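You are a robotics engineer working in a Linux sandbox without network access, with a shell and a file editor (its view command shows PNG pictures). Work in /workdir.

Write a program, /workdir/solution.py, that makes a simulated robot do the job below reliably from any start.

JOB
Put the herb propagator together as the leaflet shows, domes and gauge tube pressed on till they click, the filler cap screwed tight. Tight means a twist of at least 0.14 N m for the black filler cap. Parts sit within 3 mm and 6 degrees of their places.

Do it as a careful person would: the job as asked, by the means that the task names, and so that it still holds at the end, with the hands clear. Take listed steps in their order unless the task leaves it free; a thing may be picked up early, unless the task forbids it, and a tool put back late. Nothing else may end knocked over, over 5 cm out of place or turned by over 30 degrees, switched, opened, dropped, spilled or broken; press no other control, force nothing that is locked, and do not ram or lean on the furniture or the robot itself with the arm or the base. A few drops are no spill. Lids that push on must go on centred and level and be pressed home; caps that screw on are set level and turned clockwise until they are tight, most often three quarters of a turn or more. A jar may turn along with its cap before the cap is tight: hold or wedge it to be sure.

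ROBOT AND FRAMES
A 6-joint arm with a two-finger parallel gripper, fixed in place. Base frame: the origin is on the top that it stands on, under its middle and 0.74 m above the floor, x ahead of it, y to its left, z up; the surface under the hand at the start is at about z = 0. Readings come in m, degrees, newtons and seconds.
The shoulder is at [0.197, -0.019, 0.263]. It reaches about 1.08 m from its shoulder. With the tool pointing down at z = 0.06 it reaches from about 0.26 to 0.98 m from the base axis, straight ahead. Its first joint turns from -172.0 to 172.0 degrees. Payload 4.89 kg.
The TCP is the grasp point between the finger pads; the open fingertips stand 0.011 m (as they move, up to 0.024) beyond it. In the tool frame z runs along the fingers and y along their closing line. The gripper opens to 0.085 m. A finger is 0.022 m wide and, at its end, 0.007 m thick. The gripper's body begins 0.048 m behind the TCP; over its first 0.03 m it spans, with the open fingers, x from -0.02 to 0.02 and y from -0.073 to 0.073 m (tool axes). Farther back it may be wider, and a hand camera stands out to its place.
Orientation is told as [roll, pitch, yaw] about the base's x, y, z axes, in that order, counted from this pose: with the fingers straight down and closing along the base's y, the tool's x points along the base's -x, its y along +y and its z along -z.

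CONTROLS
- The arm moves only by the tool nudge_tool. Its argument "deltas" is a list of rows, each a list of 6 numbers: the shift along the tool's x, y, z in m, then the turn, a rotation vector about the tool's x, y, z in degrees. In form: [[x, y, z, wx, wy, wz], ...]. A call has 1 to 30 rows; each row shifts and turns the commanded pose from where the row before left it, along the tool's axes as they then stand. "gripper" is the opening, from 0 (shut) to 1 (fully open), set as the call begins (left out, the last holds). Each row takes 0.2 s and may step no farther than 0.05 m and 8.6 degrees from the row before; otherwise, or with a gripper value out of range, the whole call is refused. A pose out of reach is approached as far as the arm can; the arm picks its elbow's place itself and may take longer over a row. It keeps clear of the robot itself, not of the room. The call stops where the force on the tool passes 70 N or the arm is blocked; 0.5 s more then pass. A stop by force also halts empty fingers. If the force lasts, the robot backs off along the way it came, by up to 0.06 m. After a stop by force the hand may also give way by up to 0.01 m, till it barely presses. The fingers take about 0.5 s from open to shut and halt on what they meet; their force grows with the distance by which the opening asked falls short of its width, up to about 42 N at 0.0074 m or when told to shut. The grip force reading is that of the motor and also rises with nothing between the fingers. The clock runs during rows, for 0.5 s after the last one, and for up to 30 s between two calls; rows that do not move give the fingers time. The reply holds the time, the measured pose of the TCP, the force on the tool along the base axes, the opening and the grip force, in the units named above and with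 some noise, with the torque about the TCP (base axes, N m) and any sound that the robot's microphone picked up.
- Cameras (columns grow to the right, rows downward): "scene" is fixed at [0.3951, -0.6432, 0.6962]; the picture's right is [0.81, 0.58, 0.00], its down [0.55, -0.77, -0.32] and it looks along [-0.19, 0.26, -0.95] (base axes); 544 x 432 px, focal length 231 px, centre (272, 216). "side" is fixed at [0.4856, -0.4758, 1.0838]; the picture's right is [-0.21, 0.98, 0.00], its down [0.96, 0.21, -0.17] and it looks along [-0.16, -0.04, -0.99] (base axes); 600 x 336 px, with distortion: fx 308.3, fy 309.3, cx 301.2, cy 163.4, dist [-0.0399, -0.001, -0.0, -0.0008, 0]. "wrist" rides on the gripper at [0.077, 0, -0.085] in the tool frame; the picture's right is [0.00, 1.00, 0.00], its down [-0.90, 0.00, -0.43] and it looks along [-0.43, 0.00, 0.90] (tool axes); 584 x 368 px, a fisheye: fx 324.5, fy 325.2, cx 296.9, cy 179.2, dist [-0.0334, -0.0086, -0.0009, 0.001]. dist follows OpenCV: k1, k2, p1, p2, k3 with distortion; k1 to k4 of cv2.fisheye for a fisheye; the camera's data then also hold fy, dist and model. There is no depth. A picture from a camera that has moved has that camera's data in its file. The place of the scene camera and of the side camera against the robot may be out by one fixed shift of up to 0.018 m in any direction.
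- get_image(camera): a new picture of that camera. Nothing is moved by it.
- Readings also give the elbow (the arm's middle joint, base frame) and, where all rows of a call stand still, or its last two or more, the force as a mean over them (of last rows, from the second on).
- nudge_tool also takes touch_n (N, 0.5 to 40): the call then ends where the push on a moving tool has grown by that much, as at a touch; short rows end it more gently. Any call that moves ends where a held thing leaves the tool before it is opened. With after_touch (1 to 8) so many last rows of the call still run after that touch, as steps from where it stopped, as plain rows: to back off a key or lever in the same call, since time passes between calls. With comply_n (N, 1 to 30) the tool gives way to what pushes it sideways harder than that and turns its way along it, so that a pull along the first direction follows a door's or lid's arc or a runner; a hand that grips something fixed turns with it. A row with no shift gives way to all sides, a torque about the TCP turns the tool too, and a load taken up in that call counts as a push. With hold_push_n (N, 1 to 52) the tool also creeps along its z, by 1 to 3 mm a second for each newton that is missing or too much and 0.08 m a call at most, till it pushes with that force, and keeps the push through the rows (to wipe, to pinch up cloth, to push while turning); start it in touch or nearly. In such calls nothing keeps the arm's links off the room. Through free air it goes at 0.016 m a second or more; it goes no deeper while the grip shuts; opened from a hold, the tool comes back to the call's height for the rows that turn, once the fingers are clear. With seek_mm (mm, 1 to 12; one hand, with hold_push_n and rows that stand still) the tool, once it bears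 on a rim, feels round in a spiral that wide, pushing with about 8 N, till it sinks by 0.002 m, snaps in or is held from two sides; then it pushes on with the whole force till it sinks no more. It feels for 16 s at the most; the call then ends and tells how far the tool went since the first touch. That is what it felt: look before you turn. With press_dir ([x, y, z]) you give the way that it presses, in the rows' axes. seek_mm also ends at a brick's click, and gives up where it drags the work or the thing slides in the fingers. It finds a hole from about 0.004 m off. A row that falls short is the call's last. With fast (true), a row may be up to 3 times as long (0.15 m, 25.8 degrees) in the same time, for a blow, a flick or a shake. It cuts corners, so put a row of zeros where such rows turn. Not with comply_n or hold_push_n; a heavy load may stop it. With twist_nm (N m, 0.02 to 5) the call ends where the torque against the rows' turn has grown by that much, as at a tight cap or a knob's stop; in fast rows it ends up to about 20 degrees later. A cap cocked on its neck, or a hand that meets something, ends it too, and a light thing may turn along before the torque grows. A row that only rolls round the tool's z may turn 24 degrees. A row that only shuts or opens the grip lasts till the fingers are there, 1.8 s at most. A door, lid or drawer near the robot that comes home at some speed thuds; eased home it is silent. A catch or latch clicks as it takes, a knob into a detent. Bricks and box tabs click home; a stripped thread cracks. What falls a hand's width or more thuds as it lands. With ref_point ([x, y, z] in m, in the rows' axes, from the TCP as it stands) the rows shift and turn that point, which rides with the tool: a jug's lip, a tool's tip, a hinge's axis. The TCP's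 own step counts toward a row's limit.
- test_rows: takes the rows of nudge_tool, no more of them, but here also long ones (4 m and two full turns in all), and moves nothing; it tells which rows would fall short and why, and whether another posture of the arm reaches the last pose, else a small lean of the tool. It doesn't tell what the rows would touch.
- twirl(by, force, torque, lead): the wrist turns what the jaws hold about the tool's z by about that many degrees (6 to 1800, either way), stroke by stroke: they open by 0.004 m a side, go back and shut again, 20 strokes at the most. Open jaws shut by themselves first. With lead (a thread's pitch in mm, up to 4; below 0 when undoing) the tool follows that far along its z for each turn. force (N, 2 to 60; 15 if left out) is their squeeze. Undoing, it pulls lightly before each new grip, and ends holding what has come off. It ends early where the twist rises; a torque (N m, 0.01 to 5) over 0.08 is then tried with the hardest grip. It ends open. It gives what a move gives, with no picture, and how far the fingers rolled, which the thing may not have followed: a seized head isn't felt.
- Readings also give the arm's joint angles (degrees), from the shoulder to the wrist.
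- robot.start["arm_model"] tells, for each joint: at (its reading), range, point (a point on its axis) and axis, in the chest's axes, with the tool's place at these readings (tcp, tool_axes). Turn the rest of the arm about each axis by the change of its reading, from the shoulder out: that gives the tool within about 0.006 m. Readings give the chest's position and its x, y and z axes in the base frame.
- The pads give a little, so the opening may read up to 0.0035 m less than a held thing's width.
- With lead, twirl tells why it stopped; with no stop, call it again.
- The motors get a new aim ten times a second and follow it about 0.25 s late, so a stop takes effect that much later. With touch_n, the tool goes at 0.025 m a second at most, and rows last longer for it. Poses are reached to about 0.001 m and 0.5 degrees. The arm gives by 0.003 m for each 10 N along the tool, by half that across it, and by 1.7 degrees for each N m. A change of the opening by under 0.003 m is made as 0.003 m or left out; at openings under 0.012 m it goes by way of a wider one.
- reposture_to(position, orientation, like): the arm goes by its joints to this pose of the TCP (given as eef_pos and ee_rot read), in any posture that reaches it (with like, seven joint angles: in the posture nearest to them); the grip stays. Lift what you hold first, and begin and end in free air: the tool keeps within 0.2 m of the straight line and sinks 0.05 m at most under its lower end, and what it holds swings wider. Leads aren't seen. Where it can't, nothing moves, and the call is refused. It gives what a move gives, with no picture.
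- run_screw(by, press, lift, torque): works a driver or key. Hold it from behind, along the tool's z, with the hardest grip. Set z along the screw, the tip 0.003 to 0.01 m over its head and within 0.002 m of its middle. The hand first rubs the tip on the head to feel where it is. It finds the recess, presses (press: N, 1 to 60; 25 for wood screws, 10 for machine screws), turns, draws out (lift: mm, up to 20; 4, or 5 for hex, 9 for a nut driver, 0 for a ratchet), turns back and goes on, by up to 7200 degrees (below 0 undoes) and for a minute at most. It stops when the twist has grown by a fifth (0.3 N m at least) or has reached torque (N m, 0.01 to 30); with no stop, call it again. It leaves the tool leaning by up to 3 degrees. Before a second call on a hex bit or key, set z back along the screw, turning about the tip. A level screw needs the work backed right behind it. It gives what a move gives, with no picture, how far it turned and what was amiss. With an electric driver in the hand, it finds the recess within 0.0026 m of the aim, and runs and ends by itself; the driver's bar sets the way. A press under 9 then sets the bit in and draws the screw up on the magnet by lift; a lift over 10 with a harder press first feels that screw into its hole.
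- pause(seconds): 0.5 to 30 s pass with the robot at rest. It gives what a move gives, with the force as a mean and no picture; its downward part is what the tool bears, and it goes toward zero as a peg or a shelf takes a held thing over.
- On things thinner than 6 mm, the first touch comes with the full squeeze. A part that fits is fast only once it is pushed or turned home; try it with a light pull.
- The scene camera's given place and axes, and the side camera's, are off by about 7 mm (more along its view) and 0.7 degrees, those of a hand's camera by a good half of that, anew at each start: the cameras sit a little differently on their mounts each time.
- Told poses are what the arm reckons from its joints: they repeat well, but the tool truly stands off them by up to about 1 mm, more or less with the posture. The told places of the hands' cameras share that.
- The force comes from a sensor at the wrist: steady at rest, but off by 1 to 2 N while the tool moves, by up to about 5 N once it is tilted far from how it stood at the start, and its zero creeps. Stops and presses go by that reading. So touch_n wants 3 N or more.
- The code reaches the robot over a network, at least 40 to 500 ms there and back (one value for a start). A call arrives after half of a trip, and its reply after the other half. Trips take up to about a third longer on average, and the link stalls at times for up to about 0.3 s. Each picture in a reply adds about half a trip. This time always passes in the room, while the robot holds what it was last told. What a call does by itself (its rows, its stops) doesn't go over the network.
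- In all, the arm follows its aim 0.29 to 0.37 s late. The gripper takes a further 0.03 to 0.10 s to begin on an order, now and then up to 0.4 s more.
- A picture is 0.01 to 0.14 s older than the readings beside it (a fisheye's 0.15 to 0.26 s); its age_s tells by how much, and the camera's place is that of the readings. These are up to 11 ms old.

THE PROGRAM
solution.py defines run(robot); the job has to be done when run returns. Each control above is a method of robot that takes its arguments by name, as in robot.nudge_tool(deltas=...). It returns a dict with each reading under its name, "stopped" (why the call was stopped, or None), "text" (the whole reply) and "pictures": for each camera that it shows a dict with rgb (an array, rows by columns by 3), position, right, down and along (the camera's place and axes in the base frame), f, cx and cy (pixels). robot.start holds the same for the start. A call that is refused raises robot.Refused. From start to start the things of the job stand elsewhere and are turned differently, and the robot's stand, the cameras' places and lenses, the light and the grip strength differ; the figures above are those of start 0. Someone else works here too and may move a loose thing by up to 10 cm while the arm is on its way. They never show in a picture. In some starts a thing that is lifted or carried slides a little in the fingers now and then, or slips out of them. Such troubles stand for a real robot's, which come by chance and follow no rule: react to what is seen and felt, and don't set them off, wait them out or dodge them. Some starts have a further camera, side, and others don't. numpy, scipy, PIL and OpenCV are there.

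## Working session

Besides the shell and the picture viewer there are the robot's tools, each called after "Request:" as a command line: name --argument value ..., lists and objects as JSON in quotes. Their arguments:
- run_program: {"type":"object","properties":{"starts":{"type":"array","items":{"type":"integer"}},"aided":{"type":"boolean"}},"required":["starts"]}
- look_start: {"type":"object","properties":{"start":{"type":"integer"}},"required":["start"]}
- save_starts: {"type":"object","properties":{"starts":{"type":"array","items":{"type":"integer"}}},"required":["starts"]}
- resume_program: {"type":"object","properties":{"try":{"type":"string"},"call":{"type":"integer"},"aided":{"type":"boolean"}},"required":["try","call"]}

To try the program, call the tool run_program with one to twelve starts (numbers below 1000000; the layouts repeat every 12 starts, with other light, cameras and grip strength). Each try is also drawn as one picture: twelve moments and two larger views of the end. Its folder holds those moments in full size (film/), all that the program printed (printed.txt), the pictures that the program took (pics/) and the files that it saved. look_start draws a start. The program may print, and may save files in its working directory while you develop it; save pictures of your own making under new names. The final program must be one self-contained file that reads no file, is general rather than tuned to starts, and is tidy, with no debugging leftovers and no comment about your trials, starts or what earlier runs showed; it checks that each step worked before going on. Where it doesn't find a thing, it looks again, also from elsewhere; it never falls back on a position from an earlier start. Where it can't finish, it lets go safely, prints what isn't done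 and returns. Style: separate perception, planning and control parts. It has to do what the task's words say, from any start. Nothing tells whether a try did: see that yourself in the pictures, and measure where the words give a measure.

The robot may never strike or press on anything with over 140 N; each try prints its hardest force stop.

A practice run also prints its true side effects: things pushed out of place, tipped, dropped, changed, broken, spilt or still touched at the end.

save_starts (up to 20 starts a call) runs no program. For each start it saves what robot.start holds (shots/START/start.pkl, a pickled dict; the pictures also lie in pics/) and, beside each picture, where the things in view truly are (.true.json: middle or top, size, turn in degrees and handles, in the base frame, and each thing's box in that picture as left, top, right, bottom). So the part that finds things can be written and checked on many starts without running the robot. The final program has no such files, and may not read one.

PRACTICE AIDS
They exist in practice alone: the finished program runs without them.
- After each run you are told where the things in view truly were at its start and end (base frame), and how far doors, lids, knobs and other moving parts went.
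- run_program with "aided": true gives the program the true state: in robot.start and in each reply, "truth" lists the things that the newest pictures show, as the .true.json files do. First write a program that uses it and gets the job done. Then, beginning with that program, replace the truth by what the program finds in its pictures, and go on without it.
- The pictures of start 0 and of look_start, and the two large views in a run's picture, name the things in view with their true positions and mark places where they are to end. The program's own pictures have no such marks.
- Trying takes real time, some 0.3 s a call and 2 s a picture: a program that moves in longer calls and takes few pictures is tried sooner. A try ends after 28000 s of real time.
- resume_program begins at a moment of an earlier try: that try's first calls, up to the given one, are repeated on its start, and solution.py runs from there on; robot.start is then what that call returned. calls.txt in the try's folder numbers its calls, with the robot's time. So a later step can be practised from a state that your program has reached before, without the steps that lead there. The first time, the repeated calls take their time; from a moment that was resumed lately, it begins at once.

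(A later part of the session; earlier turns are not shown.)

```bash
cd /workdir && cat src/2_*.py
```

```text
# ======================================================================================================
# Models of the kit and of the robot
# ======================================================================================================

WOOD, PALE, DARK, GREEN, BLUE, YELLOW, ORANGE, RED, HIDDEN = range(9)
TOOL_DOWN = turn(y=180)


@dataclass(eq=False)
class Shape:
    """What is known of one kind of thing, in its own frame: z up, the origin under its middle."""
    solids: list                                    # what the hand can meet and the eye cannot see through
    paint: list = ()                                # (convex solid, its colours), the key colour first
    edges: list = ()                                # solids whose outline shows sharply
    bands: list = ()                                # (radius, height) of dark lines round the axis
    spin: int = 1                                   # in how many ways it looks alike about z; 0 if round
    rests: list = field(default_factory=list)       # other turns in which it can lie still

    @cached_property
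    def corners(self):
        return np.concatenate([solid.corners for solid in self.solids])

    @cached_property
    def middle(self):
        return (self.corners.min(0) + self.corners.max(0)) / 2

    @cached_property
    def radius(self):
        return np.linalg.norm(self.corners - self.middle, axis=1).max()

    @cached_property
    def surface(self):
        return np.concatenate([solid.surface for solid in self.solids])

    @cached_property
    def likenesses(self):
        """The turns about z that leave it unchanged."""
        count = self.spin or 24
        return [turn(z=360 * index / count) for index in range(count)]

    def resting(self, attitude, x, y, floor=0.0):
        """Its pose when it lies in this attitude with its middle over (x, y)."""
        middle = carry(attitude, self.middle)
        return shift(x - middle[0], y - middle[1], floor - carry(attitude, self.corners)[:, 2].min()) @ attitude


@dataclass(eq=False)
class Thing:
    name: str
    shape: Shape
    pose: np.ndarray = None

    @property
    def middle(self):
        return carry(self.pose, self.shape.middle)

    def distance(self, points, within=0.06):
        """The signed distance of points from it; only a lower bound where they are further than within."""
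        gaps = np.linalg.norm(points - self.middle, axis=-1) - self.shape.radius
        near = gaps < within
        if near.any():
            local = carry(inverse(self.pose), points[near])
            gaps[near] = np.min([solid.distance(local) for solid in self.shape.solids], 0)
        return gaps


RING_PLACES = {ORANGE: -100.5, YELLOW: -28.5, BLUE: 43.5}
COLLAR_PLACE, NECK_PLACE = 106.5, -140.0


def trough_shape():
    body, neck = Block((-175, -52.5, 0), (175, 52.5, 56.6)), ring(10.8, 14, 56.6, 70.2, NECK_PLACE)
    walls = [Block((-175, -52.5, 0), (175, 52.5, 5)), Block((-175, -52.5, 0), (-110, 52.5, 56.6)),
             Block((166, -52.5, 0), (175, 52.5, 56.6)), Block((159, -52.5, 0), (175, 52.5, 46)),
             Block((-175, 44.5, 0), (175, 52.5, 56.6)), Block((-175, 36.5, 0), (175, 52.5, 46)),
             Block((-175, -52.5, 0), (175, -44.5, 56.6)), Block((-175, -52.5, 0), (175, -36.5, 46))]
    return Shape(walls + [neck], [(body, (GREEN,)), (neck, ())], [body, neck])


def deck_shape():
    plate, collar = Block((-137, -42.5, 0), (137, 42.5, 5.6)), ring(6, 8.8, 5.6, 16, COLLAR_PLACE)
    rings = {colour: ring(24.1, 27.6, 5.6, 19, x) for colour, x in RING_PLACES.items()}
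    paint = [(plate, (PALE,))] + [(solid, (colour,)) for colour, solid in rings.items()]
    paint += [(disc(23, 19, 19.1, x), ()) for x in RING_PLACES.values()]
    return Shape([plate, collar, *rings.values()], paint, [plate, *rings.values()])


def wick_shape():
    bar = Block((-95, -17, 0), (95, 17, 18.5))
    felt = Block((-94, -16.1, 18), (94, 16.1, 18.4))
    return Shape([bar], [(felt, (PALE,)), (bar, (DARK,))], [felt], spin=2)


def float_shape():
    body, stem = disc(14.8, 0, 14.8), disc(2.9, 14.8, 66)
    return Shape([body, stem], [(body, (RED,)), (stem, (RED, ORANGE))], [body, stem], spin=0, rests=[turn(y=90)])


def tube_shape():
    body = Lathe([(0, 0), (12.3, 0), (12.3, 46), (9.2, 50), (0, 50)])
    return Shape([body], [(body, (PALE, DARK))], [body], [(12.4, 22.5), (12.4, 42.5)], spin=0, rests=[turn(y=90)])


def cap_shape():
    body = disc(17.8, 0, 16)
    return Shape([body], [(body, (DARK,))], [body], spin=0, rests=[turn(y=90)])


def pot_shape(colour):
    cone = Lathe([(0, 0), (17.7, 0), (24.3, 40.4), (0, 40.4)])
    band, soil = ring(25.4, 28, 40.4, 52.4, creased=True), disc(25.4, 40.4, 45)
    paint = [(cone, (colour,)), (band, (colour,)), (disc(23, 52.4, 52.5), (DARK, PALE, GREEN))]
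    herbs = Lathe([(0, 45), (13, 45), (13, 62), (7, 66), (0, 66)])
    return Shape([cone, band, soil, herbs], paint, [cone, band], spin=0, rests=[turn(y=75.4), turn(y=146)])


def dome_shape():
    body = Lathe([(0, 0), (23, 0), (27.8, 5.7), (26.3, 37), (6, 51), (0, 51)])
    knob = Lathe([(0, 51), (6.8, 51), (6.8, 60.3), (6.2, 62), (0, 62)])
    return Shape([body, knob], [(body, (PALE,)), (knob, (GREEN,))], [body, knob], spin=0,
                 rests=[turn(y=92), turn(y=128.4)])


def leaflet_shape():
    """The easel, with its origin under the middle of the sheet's foot and x toward the reader."""
    sheet = Block((-305, -210, -3), (0, 210, 0), turn(y=60))
    back = [Block((-195, -210, 0), (-75, 210, 130)), Block((-195, -210, 0), (-130, 210, 230))]
    return Shape([sheet] + back, [(sheet, ())], [sheet])


def leaflet_marks():
    """Points on and round the sheet's lower end, with the materials that show there."""
    def on_sheet(places):
        return carry(turn(y=60), [(-up * MM, along * MM, 0) for up, along in places])

    width = range(-200, 201, 20)
    return [(on_sheet(product((10,), width)), (PALE,)),
            (on_sheet(product((30, 60, 90, 120), width)), (PALE, GREEN, DARK)),
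            (on_sheet([(65, -160), (55, -130), (35, -75), (25, -45), *product((30, 47, 64), (14, 36))]), (GREEN,)),
            (np.array([(0.01, along * MM, 0) for along in width]), (WOOD,)),
            (on_sheet(product((5, 15, 25, 35), (-222, 222))), (WOOD,))]


def stand_shape():
    plate, pedestal = Block((-128, -218, 68), (153, 133, 102)), disc(115, 0, 70)
    column = Lathe([(0, 100), (80, 100), (65, 160), (65, 340), (0, 340)], 60)
    return Shape([plate, pedestal, column])


TROUGH, DECK, WICK, FLOAT = trough_shape(), deck_shape(), wick_shape(), float_shape()
TUBE, CAP, DOME, LEAFLET = tube_shape(), cap_shape(), dome_shape(), leaflet_shape()
CAP_MOUTH = Shape([ring(14.3, 17.8, 0, 14)], edges=[Lathe([(14.3, 0), (14.4, 0), (14.4, 0.1), (14.3, 0.1)])])
CAP_OVER = shift(z=0.016) @ turn(y=180)                             # turns the cap over in its place
POTS = {colour: pot_shape(colour) for colour in RING_PLACES}
WALL = Shape([Block((-260, -1000, 0), (-210, 1000, 1000))])         # in the easel's frame, which backs onto it
STAND = [Thing("stand", stand_shape(), np.eye(4)), Thing("pole", Shape([disc(26, 100, 1000)]), shift(-0.08, -0.167))]

FULL_OPENING = 0.085
CAMERA_IN_TOOL = shift(0.077, 0, -0.085) @ turn(y=-25.5) @ turn(z=90)


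def fingertip(opening):
    """How far the fingertips stand beyond the TCP."""
    return np.sqrt(0.0575 ** 2 - (opening / 2 - 0.0057) ** 2) - 0.033


@lru_cache(maxsize=None)
def hand_balls(opening):
    """Balls (x, y, z, radius) that fill the gripper, in the tool frame."""
    half, tip = opening / 2, fingertip(opening)
    swing = np.arcsin(0.037 / 0.0575) - np.arcsin((half - 0.0057) / 0.0575) - np.radians(11)
    knuckle, heel = (half + 0.0075, tip - 0.0445), (half + 0.0255, tip - 0.051)
    driver = (0.0306 + 0.032 * np.cos(swing), -0.0835 + 0.032 * np.sin(swing))
    links = [((half + 0.004, tip - 0.004), (half + 0.004, tip - 0.034), 0.007, 0.004),
             ((half + 0.001, tip - 0.001), (half + 0.007, tip - 0.001), 0.010, 0.001),
             ((half + 0.008, tip - 0.014), (half + 0.010, tip - 0.036), 0.006, 0.005),
             (knuckle, heel, 0.007, 0.007), (heel, driver, 0.007, 0.008), (knuckle, (0.0132, -0.0775), 0.013, 0.007)]
    balls = []
    for start, end, breadth, radius in links:
        for y, z in np.linspace(start, end, 2 + int(np.hypot(*np.subtract(end, start)) / 0.009)):
            balls += [(x, side * y, z, radius) for x in (-breadth, 0, breadth) for side in (-1, 1)]
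    return np.array(balls)


WRIST_BALLS = np.array([(0, 0, -0.103, 0.042), (0, 0, -0.14, 0.045), (0, 0, -0.185, 0.048),
                        (0.085, 0, -0.092, 0.024), (0.055, 0, -0.105, 0.015)]
                       + [(-0.04, y, z, 0.02) for y in (-0.01, 0.01) for z in (-0.072, -0.105)])
```

```bash
cd /workdir && cat src/3_*.py
```

```text
# ======================================================================================================
# Perception
# ======================================================================================================

# Each material spans a line, from pale to deep, in the plane of log(R / G) and log(G / B).
HUES = {WOOD: ((0.135, 0.18), (0.27, 0.48)), PALE: ((-0.07, -0.08), (0.05, 0.07)),
        GREEN: ((-0.12, 0.09), (-0.65, 0.4)), BLUE: ((-0.22, -0.17), (-0.6, -0.35)),
        YELLOW: ((0.16, 0.44), (0.28, 1.6)), ORANGE: ((0.36, 0.28), (0.7, 1.3)), RED: ((0.5, 0.12), (1.4, 0.7))}
WOOD_HUE = np.float32([0.18, 0.25])
PLAN_PIXEL, PLAN_REACH = 0.002, 0.8
MOUNT_SPREAD = (0.004, 0.004, 0.005, 0.4, 0.4, 0.3)
LEAST_SUPPORT = 0.37                # the share of its outline that must meet an edge for a thing to count as seen


def classify_colours(rgb):
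    """Names the material at each pixel, with the wooden top as the reference for cast and brightness."""
    log = np.log(cv2.GaussianBlur(rgb.astype(np.float32), (0, 0), 0.7) + 8)
    hue, light = log[..., :2] - log[..., 1:], log.mean(2)
    woody = (hue[..., 0] > 0.08) & (hue[..., 0] < 0.32) & (hue[..., 1] > np.maximum(0.13, 0.9 * hue[..., 0]))
    woody &= light > 4.55
    wood, level = (np.median(hue[woody], 0), np.median(light[woody])) if woody.mean() > 0.02 else (WOOD_HUE, 5.0)
    white = (wood - WOOD_HUE) / 2
    for radius in (0.09, 0.05):
        near = (np.linalg.norm(hue - white, axis=2) < radius) & (light > level - 0.2)
        white = (hue[near].sum(0) + 200 * white) / (near.sum() + 200)
    hue = np.float32((hue - white) * np.clip(np.linalg.norm(WOOD_HUE) / np.linalg.norm(wood - white), 0.85, 1.2))
    gaps = []
    for pale, deep in np.float32(list(HUES.values())):
        share = np.clip((hue - pale) @ (deep - pale) / ((deep - pale) ** 2).sum(), 0, 1)
        gaps.append(((hue - pale - share[..., None] * (deep - pale)) ** 2).sum(2))
    labels = np.uint8(list(HUES))[np.argmin(gaps, 0)]
    # Sheen bleaches the wood, so grey is told from it by the warmth of the wood nearby.
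    warmth = hue @ unit(WOOD_HUE)
    plain = (labels == WOOD) | (labels == PALE)
    bare = np.float32(plain & (warmth > 0.1))
    nearby = (cv2.blur(warmth * bare, (61, 61)) + 0.003) / (cv2.blur(bare, (61, 61)) + 0.01)
    labels[plain] = np.where(warmth > np.minimum(0.55 * nearby, 0.155), WOOD, PALE)[plain]
    labels[(labels == PALE) & (light < level - 0.3)] = DARK
    labels[plain & (light < level - 0.9)] = DARK
    return labels


class View:
    """A picture and the camera that took it. The camera's axes are right, down and along."""

    def __init__(self, picture, mount=np.eye(4), opening=None):
        self.picture, self.mount, self.opening = picture, mount, opening
        self.height, self.width = picture["rgb"].shape[:2]
        self.told = shift(*picture["position"])
        axes = np.array([picture[name] for name in ("right", "down", "along")]).T
        self.told[:3, :3] = Rotation.from_matrix(axes).as_matrix()

    def remount(self, mount):
        self.mount = mount
        for derived in ("plan", "blind"):
            self.__dict__.pop(derived, None)

    @property
    def camera(self):
        return self.told @ self.mount

    @property
    def eye(self):
        return self.camera[:3, 3]

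    def project(self, points):
        """The pixels of points; those behind the camera land far outside the picture."""
        x, y, z = np.moveaxis(carry(inverse(self.camera), points), -1, 0)
        lens, off_axis = self.picture.get("dist"), np.maximum(np.hypot(x, y), 1e-9)
        if self.picture.get("model") == "fisheye":
            angle = np.arctan2(off_axis, z)
            radius = angle * np.polyval([*lens[3::-1], 1], angle ** 2)
        else:
            radius = off_axis / np.maximum(z, 1e-6)
            if lens is not None:
                radius = radius * np.polyval([lens[4], lens[1], lens[0], 1], np.minimum(radius, 2) ** 2)
        scale = np.where(z > 0.1 * off_axis, radius, 10) / off_axis
        focal = self.picture["f"], self.picture.get("fy", self.picture["f"])
        return np.stack([x * scale, y * scale], -1) * focal + (self.picture["cx"], self.picture["cy"])

    @cached_property
    def blind(self):
        """The pixels that show the fingers or the picture's border."""
        mask = np.ones((self.height, self.width), np.uint8)
        mask[3:-3, 3:-3] = 0
        if self.opening is not None:
            balls = hand_balls(round(self.opening, 3))
            centres = carry(self.told @ inverse(CAMERA_IN_TOOL), balls[:, :3])
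            sizes = 1.3 * balls[:, 3] * self.picture["f"] / np.linalg.norm(centres - self.eye, axis=1) + 3
            for (column, row), size in zip(self.project(centres), sizes):
                cv2.circle(mask, (int(column), int(row)), int(size), 1, -1)
        return mask

    def cover(self, thing):
        """Leaves out what a thing hides in this picture, so that it does not matter where it goes later."""
        outline = self.project(carry(thing.pose, thing.shape.surface)).clip(-2000, 2000)
        cv2.fillConvexPoly(self.blind, cv2.convexHull(outline.round().astype(np.int32)), 1)

    def shows(self, points):
        column, row = np.moveaxis(self.project(points).round().astype(int), -1, 0)
        return self.blind[row.clip(0, self.height - 1), column.clip(0, self.width - 1)] == 0

    @cached_property
    def tones(self):
        lab = cv2.cvtColor(self.picture["rgb"].astype(np.float32) / 255, cv2.COLOR_RGB2Lab)
        return cv2.GaussianBlur(lab, (0, 0), 0.7) * np.float32([1, 2, 2])

    @cached_property
    def plan(self):
        return Plan(self)


class Plan:
    """A picture's materials, cast onto the table top as seen from the camera."""

    def __init__(self, view):
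        self.eye = view.eye.copy()
        reach = min(PLAN_REACH, 2.6 * self.eye[2])
        self.origin = self.eye[:2] - reach
        ticks = np.arange(0, 2 * reach, PLAN_PIXEL)
        x, y = np.meshgrid(self.origin[0] + ticks, self.origin[1] + ticks)
        pixels = view.project(np.stack([x, y, 0 * x], -1)).astype(np.float32)
        labels = np.where(view.blind, HIDDEN, classify_colours(view.picture["rgb"])).astype(np.uint8)
        self.labels = cv2.remap(labels, pixels, None, cv2.INTER_NEAREST, borderValue=HIDDEN)

    def cast(self, points):
        """The plan's pixels behind points."""
        drop = self.eye[2] / np.maximum(self.eye[2] - points[..., 2:], 0.12 * self.eye[2])
        return (self.eye[:2] + (points[..., :2] - self.eye[:2]) * drop - self.origin) / PLAN_PIXEL

    def at(self, labels, points):
        """The materials that are seen at a table of points."""
        return cv2.remap(labels, np.float32(self.cast(points)), None, cv2.INTER_NEAREST, borderValue=HIDDEN)

    def place(self, pixel, height):
        """The point at this height that is seen against a pixel of the plan."""
        ground = self.origin + np.asarray(pixel) * PLAN_PIXEL
        return ground + (self.eye[:2] - ground) * height / self.eye[2]

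    def without(self, things):
        """The materials, with all that these things cover marked as hidden."""
        labels = self.labels.copy()
        for thing in things:
            for solid in [solid for solid, _ in thing.shape.paint] or thing.shape.solids:
                hull = cv2.convexHull(self.cast(carry(thing.pose, solid.corners)).round().astype(np.int32))
                cv2.fillConvexPoly(labels, hull, HIDDEN)
                cv2.polylines(labels, [hull], True, HIDDEN, 3)
        return labels


def sights_of(views, known):
    """Each view's plan, and its materials where no known thing covers them."""
    return [(view.plan, view.plan.without(known)) for view in views]


def window(labels, low, size):
    """A part of a plan, hidden where it runs over the border."""
    move = np.float32([[1, 0, -low[0]], [0, 1, -low[1]]])
    return cv2.warpAffine(labels, move, tuple(map(int, size)), flags=cv2.INTER_NEAREST, borderValue=HIDDEN)


def match_colours(plan, labels, shape, pose, reach):
    """Slides the shape's coloured silhouette over the plan. Returns the best agreement (0 to 1) and pose."""
    stride = 1 + int(shape.radius / 0.07)
    pieces = [(carry(pose, solid.corners), colours) for solid, colours in shape.paint]
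    height = pieces[0][0][:, 2].mean()
    pieces.sort(key=lambda piece: piece[0][:, 2].mean())
    hulls = [plan.cast(corners) / stride for corners, _ in pieces]
    low = np.floor(np.min([hull.min(0) for hull in hulls], 0)) - 5
    size = (np.max([hull.max(0) for hull in hulls], 0) - low + 6).astype(int)
    groups = list({colours for _, colours in pieces})
    drawing = np.zeros(size[::-1], np.uint8)
    for hull, (_, colours) in zip(hulls, pieces):
        points = cv2.convexHull(((hull - low) * 8).round().astype(np.int32))
        cv2.fillConvexPoly(drawing, points, 1 + groups.index(colours), shift=3)
    body = np.uint8(drawing > 0)
    surround = cv2.dilate(body, np.ones((9, 9))) - cv2.dilate(body, np.ones((3, 3)))
    slack = int(reach / PLAN_PIXEL / stride) + 1
    seen = window(labels, (low - slack) * stride, (size + 2 * slack) * stride)[::stride, ::stride]
    visible = np.float32(seen != HIDDEN)

    def share(values, mask, doubt):
        """The mean of the values under the mask; hidden pixels count a little, at the doubtful value."""
        mask = np.float32(mask)
        known = cv2.matchTemplate(visible, mask, cv2.TM_CCORR)
        unknown = 0.35 * (mask.sum() - known)
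        return (cv2.matchTemplate(np.float32(values), mask, cv2.TM_CCORR) + doubt * unknown) / (known + unknown)

    masks = [(colours, drawing == 1 + index) for index, colours in enumerate(groups) if colours]
    masks = [(colours, mask) for colours, mask in masks if mask.sum() > 3]
    inside = np.average([share(np.isin(seen, colours), mask, 0.0) for colours, mask in masks], 0,
                        [mask.sum() ** 0.25 for _, mask in masks])
    apart = np.where(seen == WOOD, 1.0, 0.5) * ~np.isin(seen, (*shape.paint[0][1], HIDDEN))
    scores = inside * share(apart, surround, 0.6)
    row, column = np.unravel_index(scores.argmax(), scores.shape)
    offset = (np.array([column, row]) - slack) * stride * PLAN_PIXEL * (1 - height / plan.eye[2])
    return float(scores[row, column]), shift(*offset) @ pose


def match_turned(plan, labels, shape, attitude, place, reach, floor=0.0):
    """The best match of a shape that lies near a place, over all its headings."""
    if shape.spin == 0 and lean(attitude) < 1:
        _, pose = match_colours(plan, labels, shape, shape.resting(attitude, *place, floor), reach)
        return match_colours(plan, labels, shape, pose, 0.3 * shape.radius)
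    step = 10 if shape.radius > 0.07 else 15
    best = max((match_colours(plan, labels, shape, shape.resting(turn(z=angle) @ attitude, *place, floor), reach)
                for angle in range(0, 360 // max(shape.spin, 1), step)), key=lambda match: match[0])
    for angle in (step / 2, step / 4, step / 8):
        centre = shift(*carry(best[1], shape.middle))
        turned = [centre @ turn(z=sign * angle) @ inverse(centre) @ best[1] for sign in (-1, 0, 1)]
        best = max((match_colours(plan, labels, shape, pose, 0.15 * shape.radius) for pose in turned),
                   key=lambda match: match[0])
    return best


def colour_spots(plan, labels, shape, count):
    """Places where the shape's key colour stands out in a patch of about its size."""
    solid, colours = shape.paint[0]
    spread = np.sqrt(np.prod(np.ptp(solid.corners, axis=0)[:2])) / PLAN_PIXEL / 2 / 2.5
    mask = cv2.resize(np.float32(labels == colours[0]), None, fx=0.5, fy=0.5, interpolation=cv2.INTER_AREA)
    strength = cv2.GaussianBlur(mask, (0, 0), spread) - cv2.GaussianBlur(mask, (0, 0), 2.2 * spread)
    peaks = np.argwhere((strength == cv2.dilate(strength, np.ones((int(3 * spread) | 1,) * 2))) & (strength > 0.05))
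    peaks = peaks[np.argsort(-strength[tuple(peaks.T)])]
    height = solid.corners[:, 2].mean()
    return [plan.place(2 * peak[::-1] + 0.5, height) for peak in peaks[:count]]


def colour_agreement(sights, shape, pose):
    """How well the plans bear out a shape at a pose (0 to 1), the near and clear ones counting most."""
    points, scores, weights = carry(pose, shape.surface), [0.0], [1e-3]
    for plan, labels in sights:
        shown = np.mean(plan.at(labels, points[None]) != HIDDEN)
        if shown > 0.2:
            scores.append(match_colours(plan, labels, shape, pose, 0.006 + 0.03 * shape.radius)[0])
            weights.append(shown ** 2 / np.sum((plan.eye - points.mean(0)) ** 2))
    return np.average(scores, weights=weights)


def detect(sights, shape, attitude, near=None, reach=np.inf, floor=0.0):
    """Matches (agreement, pose) of a shape that lies in an attitude, the best first and one for each place."""
    matches = []
    for plan, labels in sights:
        spots = colour_spots(plan, labels, shape, 20)
        spots = [spot for spot in spots if near is None or np.linalg.norm(spot - near[:2]) < reach + shape.radius]
        for spot in spots[:3 if shape.radius > 0.12 else 8]:
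            score, pose = match_turned(plan, labels, shape, attitude, spot, 0.75 * shape.radius, floor)
            if score > 0.15:
                matches.append((colour_agreement(sights, shape, pose), pose))
    found = []
    for agreement, pose in sorted(matches, key=lambda match: -match[0]):
        middle = carry(pose, shape.middle)
        if all(np.linalg.norm(middle - carry(other, shape.middle)) > shape.radius for _, other in found):
            found.append((agreement, pose))
    return found


def detect_leaflet(sights):
    """The best match (agreement, pose) of the easel, whose foot is a straight pale edge on the wood."""
    poses = [np.eye(4)]
    for plan, labels in sights:
        border = np.uint8(labels == PALE) & cv2.dilate(np.uint8(labels == WOOD), np.ones((5, 5)))
        lines = cv2.HoughLinesP(border, 1, np.radians(0.5), 50, minLineLength=50, maxLineGap=10)
        for ends in () if lines is None else plan.origin + PLAN_PIXEL * lines.reshape(-1, 2, 2):
            for side in (90, -90):
                foot = shift(*ends.mean(0)) @ turn(z=heading(ends[1] - ends[0]) + side)
                poses += [foot @ shift(y=along) for along in np.arange(-0.17, 0.17, 0.008)]
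    poses, scores = np.array(poses), 1.0
    for marks, colours in leaflet_marks():
        points = np.einsum("pij,mj->pmi", poses[:, :3, :3], marks) + poses[:, None, :3, 3]
        seen = np.hstack([plan.at(labels, points) for plan, labels in sights])
        scores = scores * (np.isin(seen, colours).sum(1) + 0.1 * len(marks)) / ((seen != HIDDEN).sum(1) + 0.4 * len(marks))
    return scores.max() ** 0.5, poses[scores.argmax()]


def bareness(plans, spot, radius):
    """How much of the square round a spot the plans show to be the bare wooden top."""
    points = np.array([(*radius * np.array(offset) + spot[:2], 0) for offset in product(np.linspace(-0.8, 0.8, 7), repeat=2)])
    seen = np.array([plan.at(plan.labels, points[None])[0] for plan in plans])
    return (seen == WOOD).any(0).mean()


def in_sight(points, eye, things):
    """Which points no thing hides from the eye."""
    steps = np.r_[np.arange(1.5, 20, 1.5), np.arange(20, 100, 4), np.arange(100, 400, 12)] * MM
    lengths = np.linalg.norm(eye - points, axis=1)
    rays = points[:, None] + np.minimum(steps, lengths[:, None])[..., None] * unit(eye - points)[:, None]
    free = np.ones(len(points), bool)
    for thing in things:
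        free[free] = thing.distance(rays[free], 0.0).min(1, initial=1.0) > -0.4 * MM
    return free


class Trace:
    """How strongly a picture shows an edge at each offset across points of a thing's predicted outline."""
    STEP = 0.5

    def __init__(self, view, thing, others, reach):
        eye = carry(inverse(thing.pose), view.eye)
        lines = [line for solid in thing.shape.edges for line in solid.outline(eye)]
        edge_count = sum(len(points) for points, _ in lines)
        for radius, height in thing.shape.bands:
            points, outward = thing.shape.solids[0].circle(radius * MM, height * MM, 40)
            facing = (unit(eye - points) * outward).sum(1) > 0.25
            lines.append((points[facing], np.cross((0, 0, 1), outward[facing])))
        points = carry(thing.pose, np.concatenate([points for points, _ in lines]))
        ways = np.concatenate([ways for _, ways in lines]) @ thing.pose[:3, :3].T
        wanted = view.shows(points) & (abs((unit(view.eye - points) * ways).sum(1)) < 0.94)
        wanted[wanted] = in_sight(points[wanted], view.eye, [thing] + [other for other in others if other is not thing])
        self.points, self.is_band = points[wanted], (np.arange(len(points)) >= edge_count)[wanted]
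        pixels = view.project(self.points)
        along = unit(view.project(self.points + 1e-4 * ways[wanted]) - pixels)
        across = along[:, ::-1] * (-1, 1)
        self.gradient = np.stack([((view.project(self.points + step) - pixels) * across).sum(1) / 1e-5
                                  for step in 1e-5 * np.eye(3)], 1)
        self.offsets = np.arange(-reach, reach + self.STEP, self.STEP)
        self.strength = np.zeros((len(pixels), len(self.offsets)))
        if len(pixels):
            self.measure(view, pixels, along, across)

    def measure(self, view, pixels, along, across):
        offsets = np.r_[self.offsets[0] - self.STEP * np.arange(4, 0, -1), self.offsets,
                        self.offsets[-1] + self.STEP * np.arange(1, 5)]
        grid = pixels[:, None] + offsets[:, None] * across[:, None]
        tones = np.mean([cv2.remap(view.tones, np.float32(grid + step * along[:, None]), None, cv2.INTER_CUBIC,
                                   borderMode=cv2.BORDER_REPLICATE) for step in (-2, -1, 0, 1, 2)], 0)
        steps = np.linalg.norm(tones[:, 6:-2] - tones[:, 2:-6], axis=2)
        dips = np.maximum(np.minimum(tones[:, 8:, 0], tones[:, :-8, 0]) - tones[:, 4:-4, 0], 0)
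        self.strength = np.where(self.is_band[:, None], 2 * dips, steps)

    def jacobian(self, frame):
        """How many pixels each point moves across its edge as the thing shifts and turns in this frame."""
        torque = np.cross(self.points - frame[:3, 3], self.gradient) * np.radians(1)
        return np.hstack([self.gradient @ frame[:3, :3], torque @ frame[:3, :3]])


def solve_edges(traces, jacobian, spread, used):
    """The step that lays the outlines onto the pictures' edges, and which of their points then meet one.

    spread is how far each unknown may be off, and used how far it has been moved already.
    """
    offsets, strength = traces[0].offsets, np.concatenate([trace.strength for trace in traces])
    votes = strength ** 2 / (strength ** 2 + 8.0 ** 2)
    rows, random = np.arange(len(strength)), np.random.default_rng(0)
    scaled, step = jacobian * spread, np.zeros(len(spread))
    used = used / np.maximum(spread, 1e-12)
    width = min(1.0, 0.6 * offsets[-1] / max(np.sqrt((scaled ** 2).sum(1).mean()), 1e-9))
    for narrowing in (1.0, 0.5, 0.25):
        trials = step + width * narrowing * np.vstack([0 * step, random.normal(size=(600, len(step)))])
        columns = ((trials @ scaled.T - offsets[0]) / Trace.STEP).round().astype(int)
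        gains = votes[rows, columns.clip(0, len(offsets) - 1)] * ((columns >= 0) & (columns < len(offsets)))
        step = trials[(gains.sum(1) - 0.004 * len(rows) * ((trials + used) ** 2).sum(1)).argmax()]
    before, peak, after = strength[:, :-2], strength[:, 1:-1], strength[:, 2:]
    is_peak = (peak >= before) & (peak > after) & (peak > 3.0)
    places = offsets[1:-1] + Trace.STEP * 0.5 * (before - after) / np.minimum(before - 2 * peak + after, -1e-6)
    for scale in (1.5, 1.0, 0.7, 0.5, 0.5):
        misses = places - (scaled @ step)[:, None]
        trust = is_peak * votes[:, 1:-1] / (1 + (misses / scale) ** 2) ** 2
        chosen = trust.argmax(1)
        miss, weight = misses[rows, chosen] * is_peak[rows, chosen], trust[rows, chosen]
        normal = scaled.T @ (scaled * weight[:, None]) + np.eye(len(step))
        step = step + np.linalg.solve(normal, scaled.T @ (weight * miss) - step - used)
    tolerance = np.concatenate([np.maximum(1.1, 0.35 * MM * np.linalg.norm(trace.gradient, axis=1)) for trace in traces])
    return step * spread, is_peak[rows, chosen] & (abs(miss) < tolerance)


@dataclass
class Group:
    """Things that move as one, and how far they may be off along and about the axes of a frame."""
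    things: list
    frame: np.ndarray
    spread: tuple


def fit_edges(views, groups, others, reaches, mount_spread=(0,) * 6):
    """Moves the groups, and if asked the camera on its mount, onto the edges that the views show.

    Each round searches a reach in pixels. Returns the share of the outlines in sight that met an edge.
    """
    spread = np.concatenate([group.spread for group in groups] + [mount_spread]).astype(float)
    used = np.zeros(len(spread))
    for reach in reaches:
        traces, blocks = [], []
        for view, (index, group) in product(views, enumerate(groups)):
            for thing in group.things:
                trace = Trace(view, thing, others, reach)
                block = np.zeros((len(trace.points), len(spread)))
                block[:, 6 * index:6 * index + 6] = trace.jacobian(group.frame)
                block[:, -6:] = -trace.jacobian(view.camera)
                traces.append(trace)
                blocks.append(block)
        if sum(map(len, blocks)) < 8:
            return 0.0
        step, agrees = solve_edges(traces, np.vstack(blocks), spread, used)
        used += step
        for index, group in enumerate(groups):
            move = group.frame @ displacement(step[6 * index:6 * index + 6]) @ inverse(group.frame)
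            group.frame = move @ group.frame
            for thing in group.things:
                thing.pose = move @ thing.pose
        for view in views:
            if any(mount_spread):
                view.remount(view.mount @ displacement(step[-6:]))
    return agrees.sum() / (len(agrees) + 4)


def on_level(shifted, turned):
    """The spread of a thing that can only slide and turn on what it stands on."""
    return shifted, shifted, 0, 0, 0, turned


@dataclass
class Guess:
    """How things may have moved since they were last seen."""
    spread: tuple                   # along and about level axes
    reaches: tuple                  # in pixels, round by round
    handicap: float = 0.0           # by how much it must fit better than a smaller move


STANDING = [Guess(on_level(0.0006, 0.3), (4, 3)), Guess(on_level(0.0025, 1.5), (16, 6, 3), 0.15)]
IN_PLAY = [Guess(on_level(0.0006, 0.15), (4, 3)), Guess(on_level(0.0018, 0.5), (14, 6, 3), 0.08)]
SNUG = [Guess(on_level(0.0004, 0.1), (3, 3))]
ASKEW = STANDING + [Guess((0.003, 0.003, 0.003, 4, 4, 2), (20, 8, 3), 0.2)]
HELD = [Guess((0.0001, 0.0004, 0.0006, 0.25, 0.1, 0.3), (6, 3)),
        Guess((0.0001, 0.0004, 0.004, 0.25, 0.1, 0.3), (24, 6, 3), 0.08),
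        Guess((0.002, 0.0005, 0.003, 0.5, 3, 0.7), (14, 6, 3), 0.24),
        Guess((0.009, 0.001, 0.009, 1.5, 9, 2), (40, 14, 6, 3), 0.33)]


class Scene:
    """Where everything stands, as far as the pictures have shown."""

    def __init__(self):
        self.mount = np.eye(4)                      # how the hand camera sits off its told place
        self.things = list(STAND)
        self.assembly = {}                          # the trough and all in it, each with what it sits on
        self.plans = set()                          # what has been seen of the top

    def others(self, *things):
        return [other for other in self.things if other.pose is not None and other not in things]

    def with_riders(self, thing):
        """A thing and all that sits on it."""
        return [thing, *chain(*(self.with_riders(part) for part, base in self.assembly.items() if base is thing))]

    def fit(self, views, things, spread, frame, reaches):
        """Lays things that move as one onto their edges; returns the share of the outline that met one."""
        return fit_edges(views, [Group(things, frame, spread)], self.others(), reaches)

    def settle(self, views, things, guesses, frame=None):
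        """Follows things that move as one by the guess that best explains the views; returns its rating."""
        before, best, poses = [thing.pose for thing in things], -1.0, None
        frame = shift(*things[0].middle) if frame is None else frame
        for guess in guesses:
            if best < 0.95 - guess.handicap:
                rating = self.fit(views, things, guess.spread, frame, guess.reaches) - guess.handicap
                if rating > best:
                    best, poses = rating, [thing.pose for thing in things]
                set_poses(things, before)
        set_poses(things, poses if best > LEAST_SUPPORT else before)
        return best

    def follow_assembly(self, views, base):
        """Follows the assembly as a whole, then the deck within its play, and last the base of the next part."""
        whole = list(self.assembly)
        support = self.settle(views, whole, STANDING)
        decked = [part for deck in whole if deck.shape is DECK for part in self.with_riders(deck)]
        if decked and support > LEAST_SUPPORT:
            self.settle(views, [thing for thing in whole if thing not in decked], IN_PLAY)
            self.settle(views, decked, IN_PLAY)
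            if base in decked[1:]:
                self.settle(views, self.with_riders(base), SNUG)
        return support

    def calibrate(self, far, near, trough):
        """Finds how the camera sits on the hand, and which way the trough points, from views all round it."""
        results = []
        for pose in (trough.pose, trough.pose @ turn(z=180)):
            trough.pose = pose
            far[0].remount(self.mount)
            for views in (far, far + near, far + near):
                for view in views:
                    view.remount(far[0].mount)
                support = fit_edges(views, [Group([trough], trough.pose, on_level(0.006, 1))], self.others(),
                                    (16, 8, 3), MOUNT_SPREAD)
            results.append((support, trough.pose, far[0].mount))
        support, trough.pose, self.mount = max(results, key=lambda result: result[0])
        for view in far + near:
            view.remount(self.mount)
        return support

    def search(self, views, part, attitudes, reach=np.inf):
        """The best match (score, pose) of a part on the top, by its colours and then by its edges."""
        others, floor = self.others(part), 0.0
        if part in self.assembly:
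            others, floor = self.others(*self.assembly), part.pose[2, 3]
        sights, best = sights_of(views, others), (0.0, None)
        self.plans.update(view.plan for view in views)
        near = part.middle if reach < np.inf else None
        for attitude in attitudes:
            matches = detect(sights, part.shape, attitude, near, reach, floor)
            for agreement, pose in matches[:3]:
                if agreement < max(0.2, 0.6 * matches[0][0]):
                    break
                centre = shift(*carry(pose, part.shape.middle))
                has_ends = part.shape.spin == 1 or lean(attitude) > 45
                for end_for_end in (0, 180) if has_ends else (0,):
                    trial = Thing(part.name, part.shape, centre @ turn(z=end_for_end) @ inverse(centre) @ pose)
                    spread = on_level(0.005, min(8, 0.3 / part.shape.radius))
                    support = fit_edges(views, [Group([trial], centre, spread)], others, (14, 6, 3))
                    score = np.sqrt(support * colour_agreement(sights, part.shape, trial.pose))
                    best = max(best, (score, trial.pose), key=lambda match: match[0])
        return best


def set_poses(things, poses):
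    for thing, pose in zip(things, poses):
        thing.pose = pose
```

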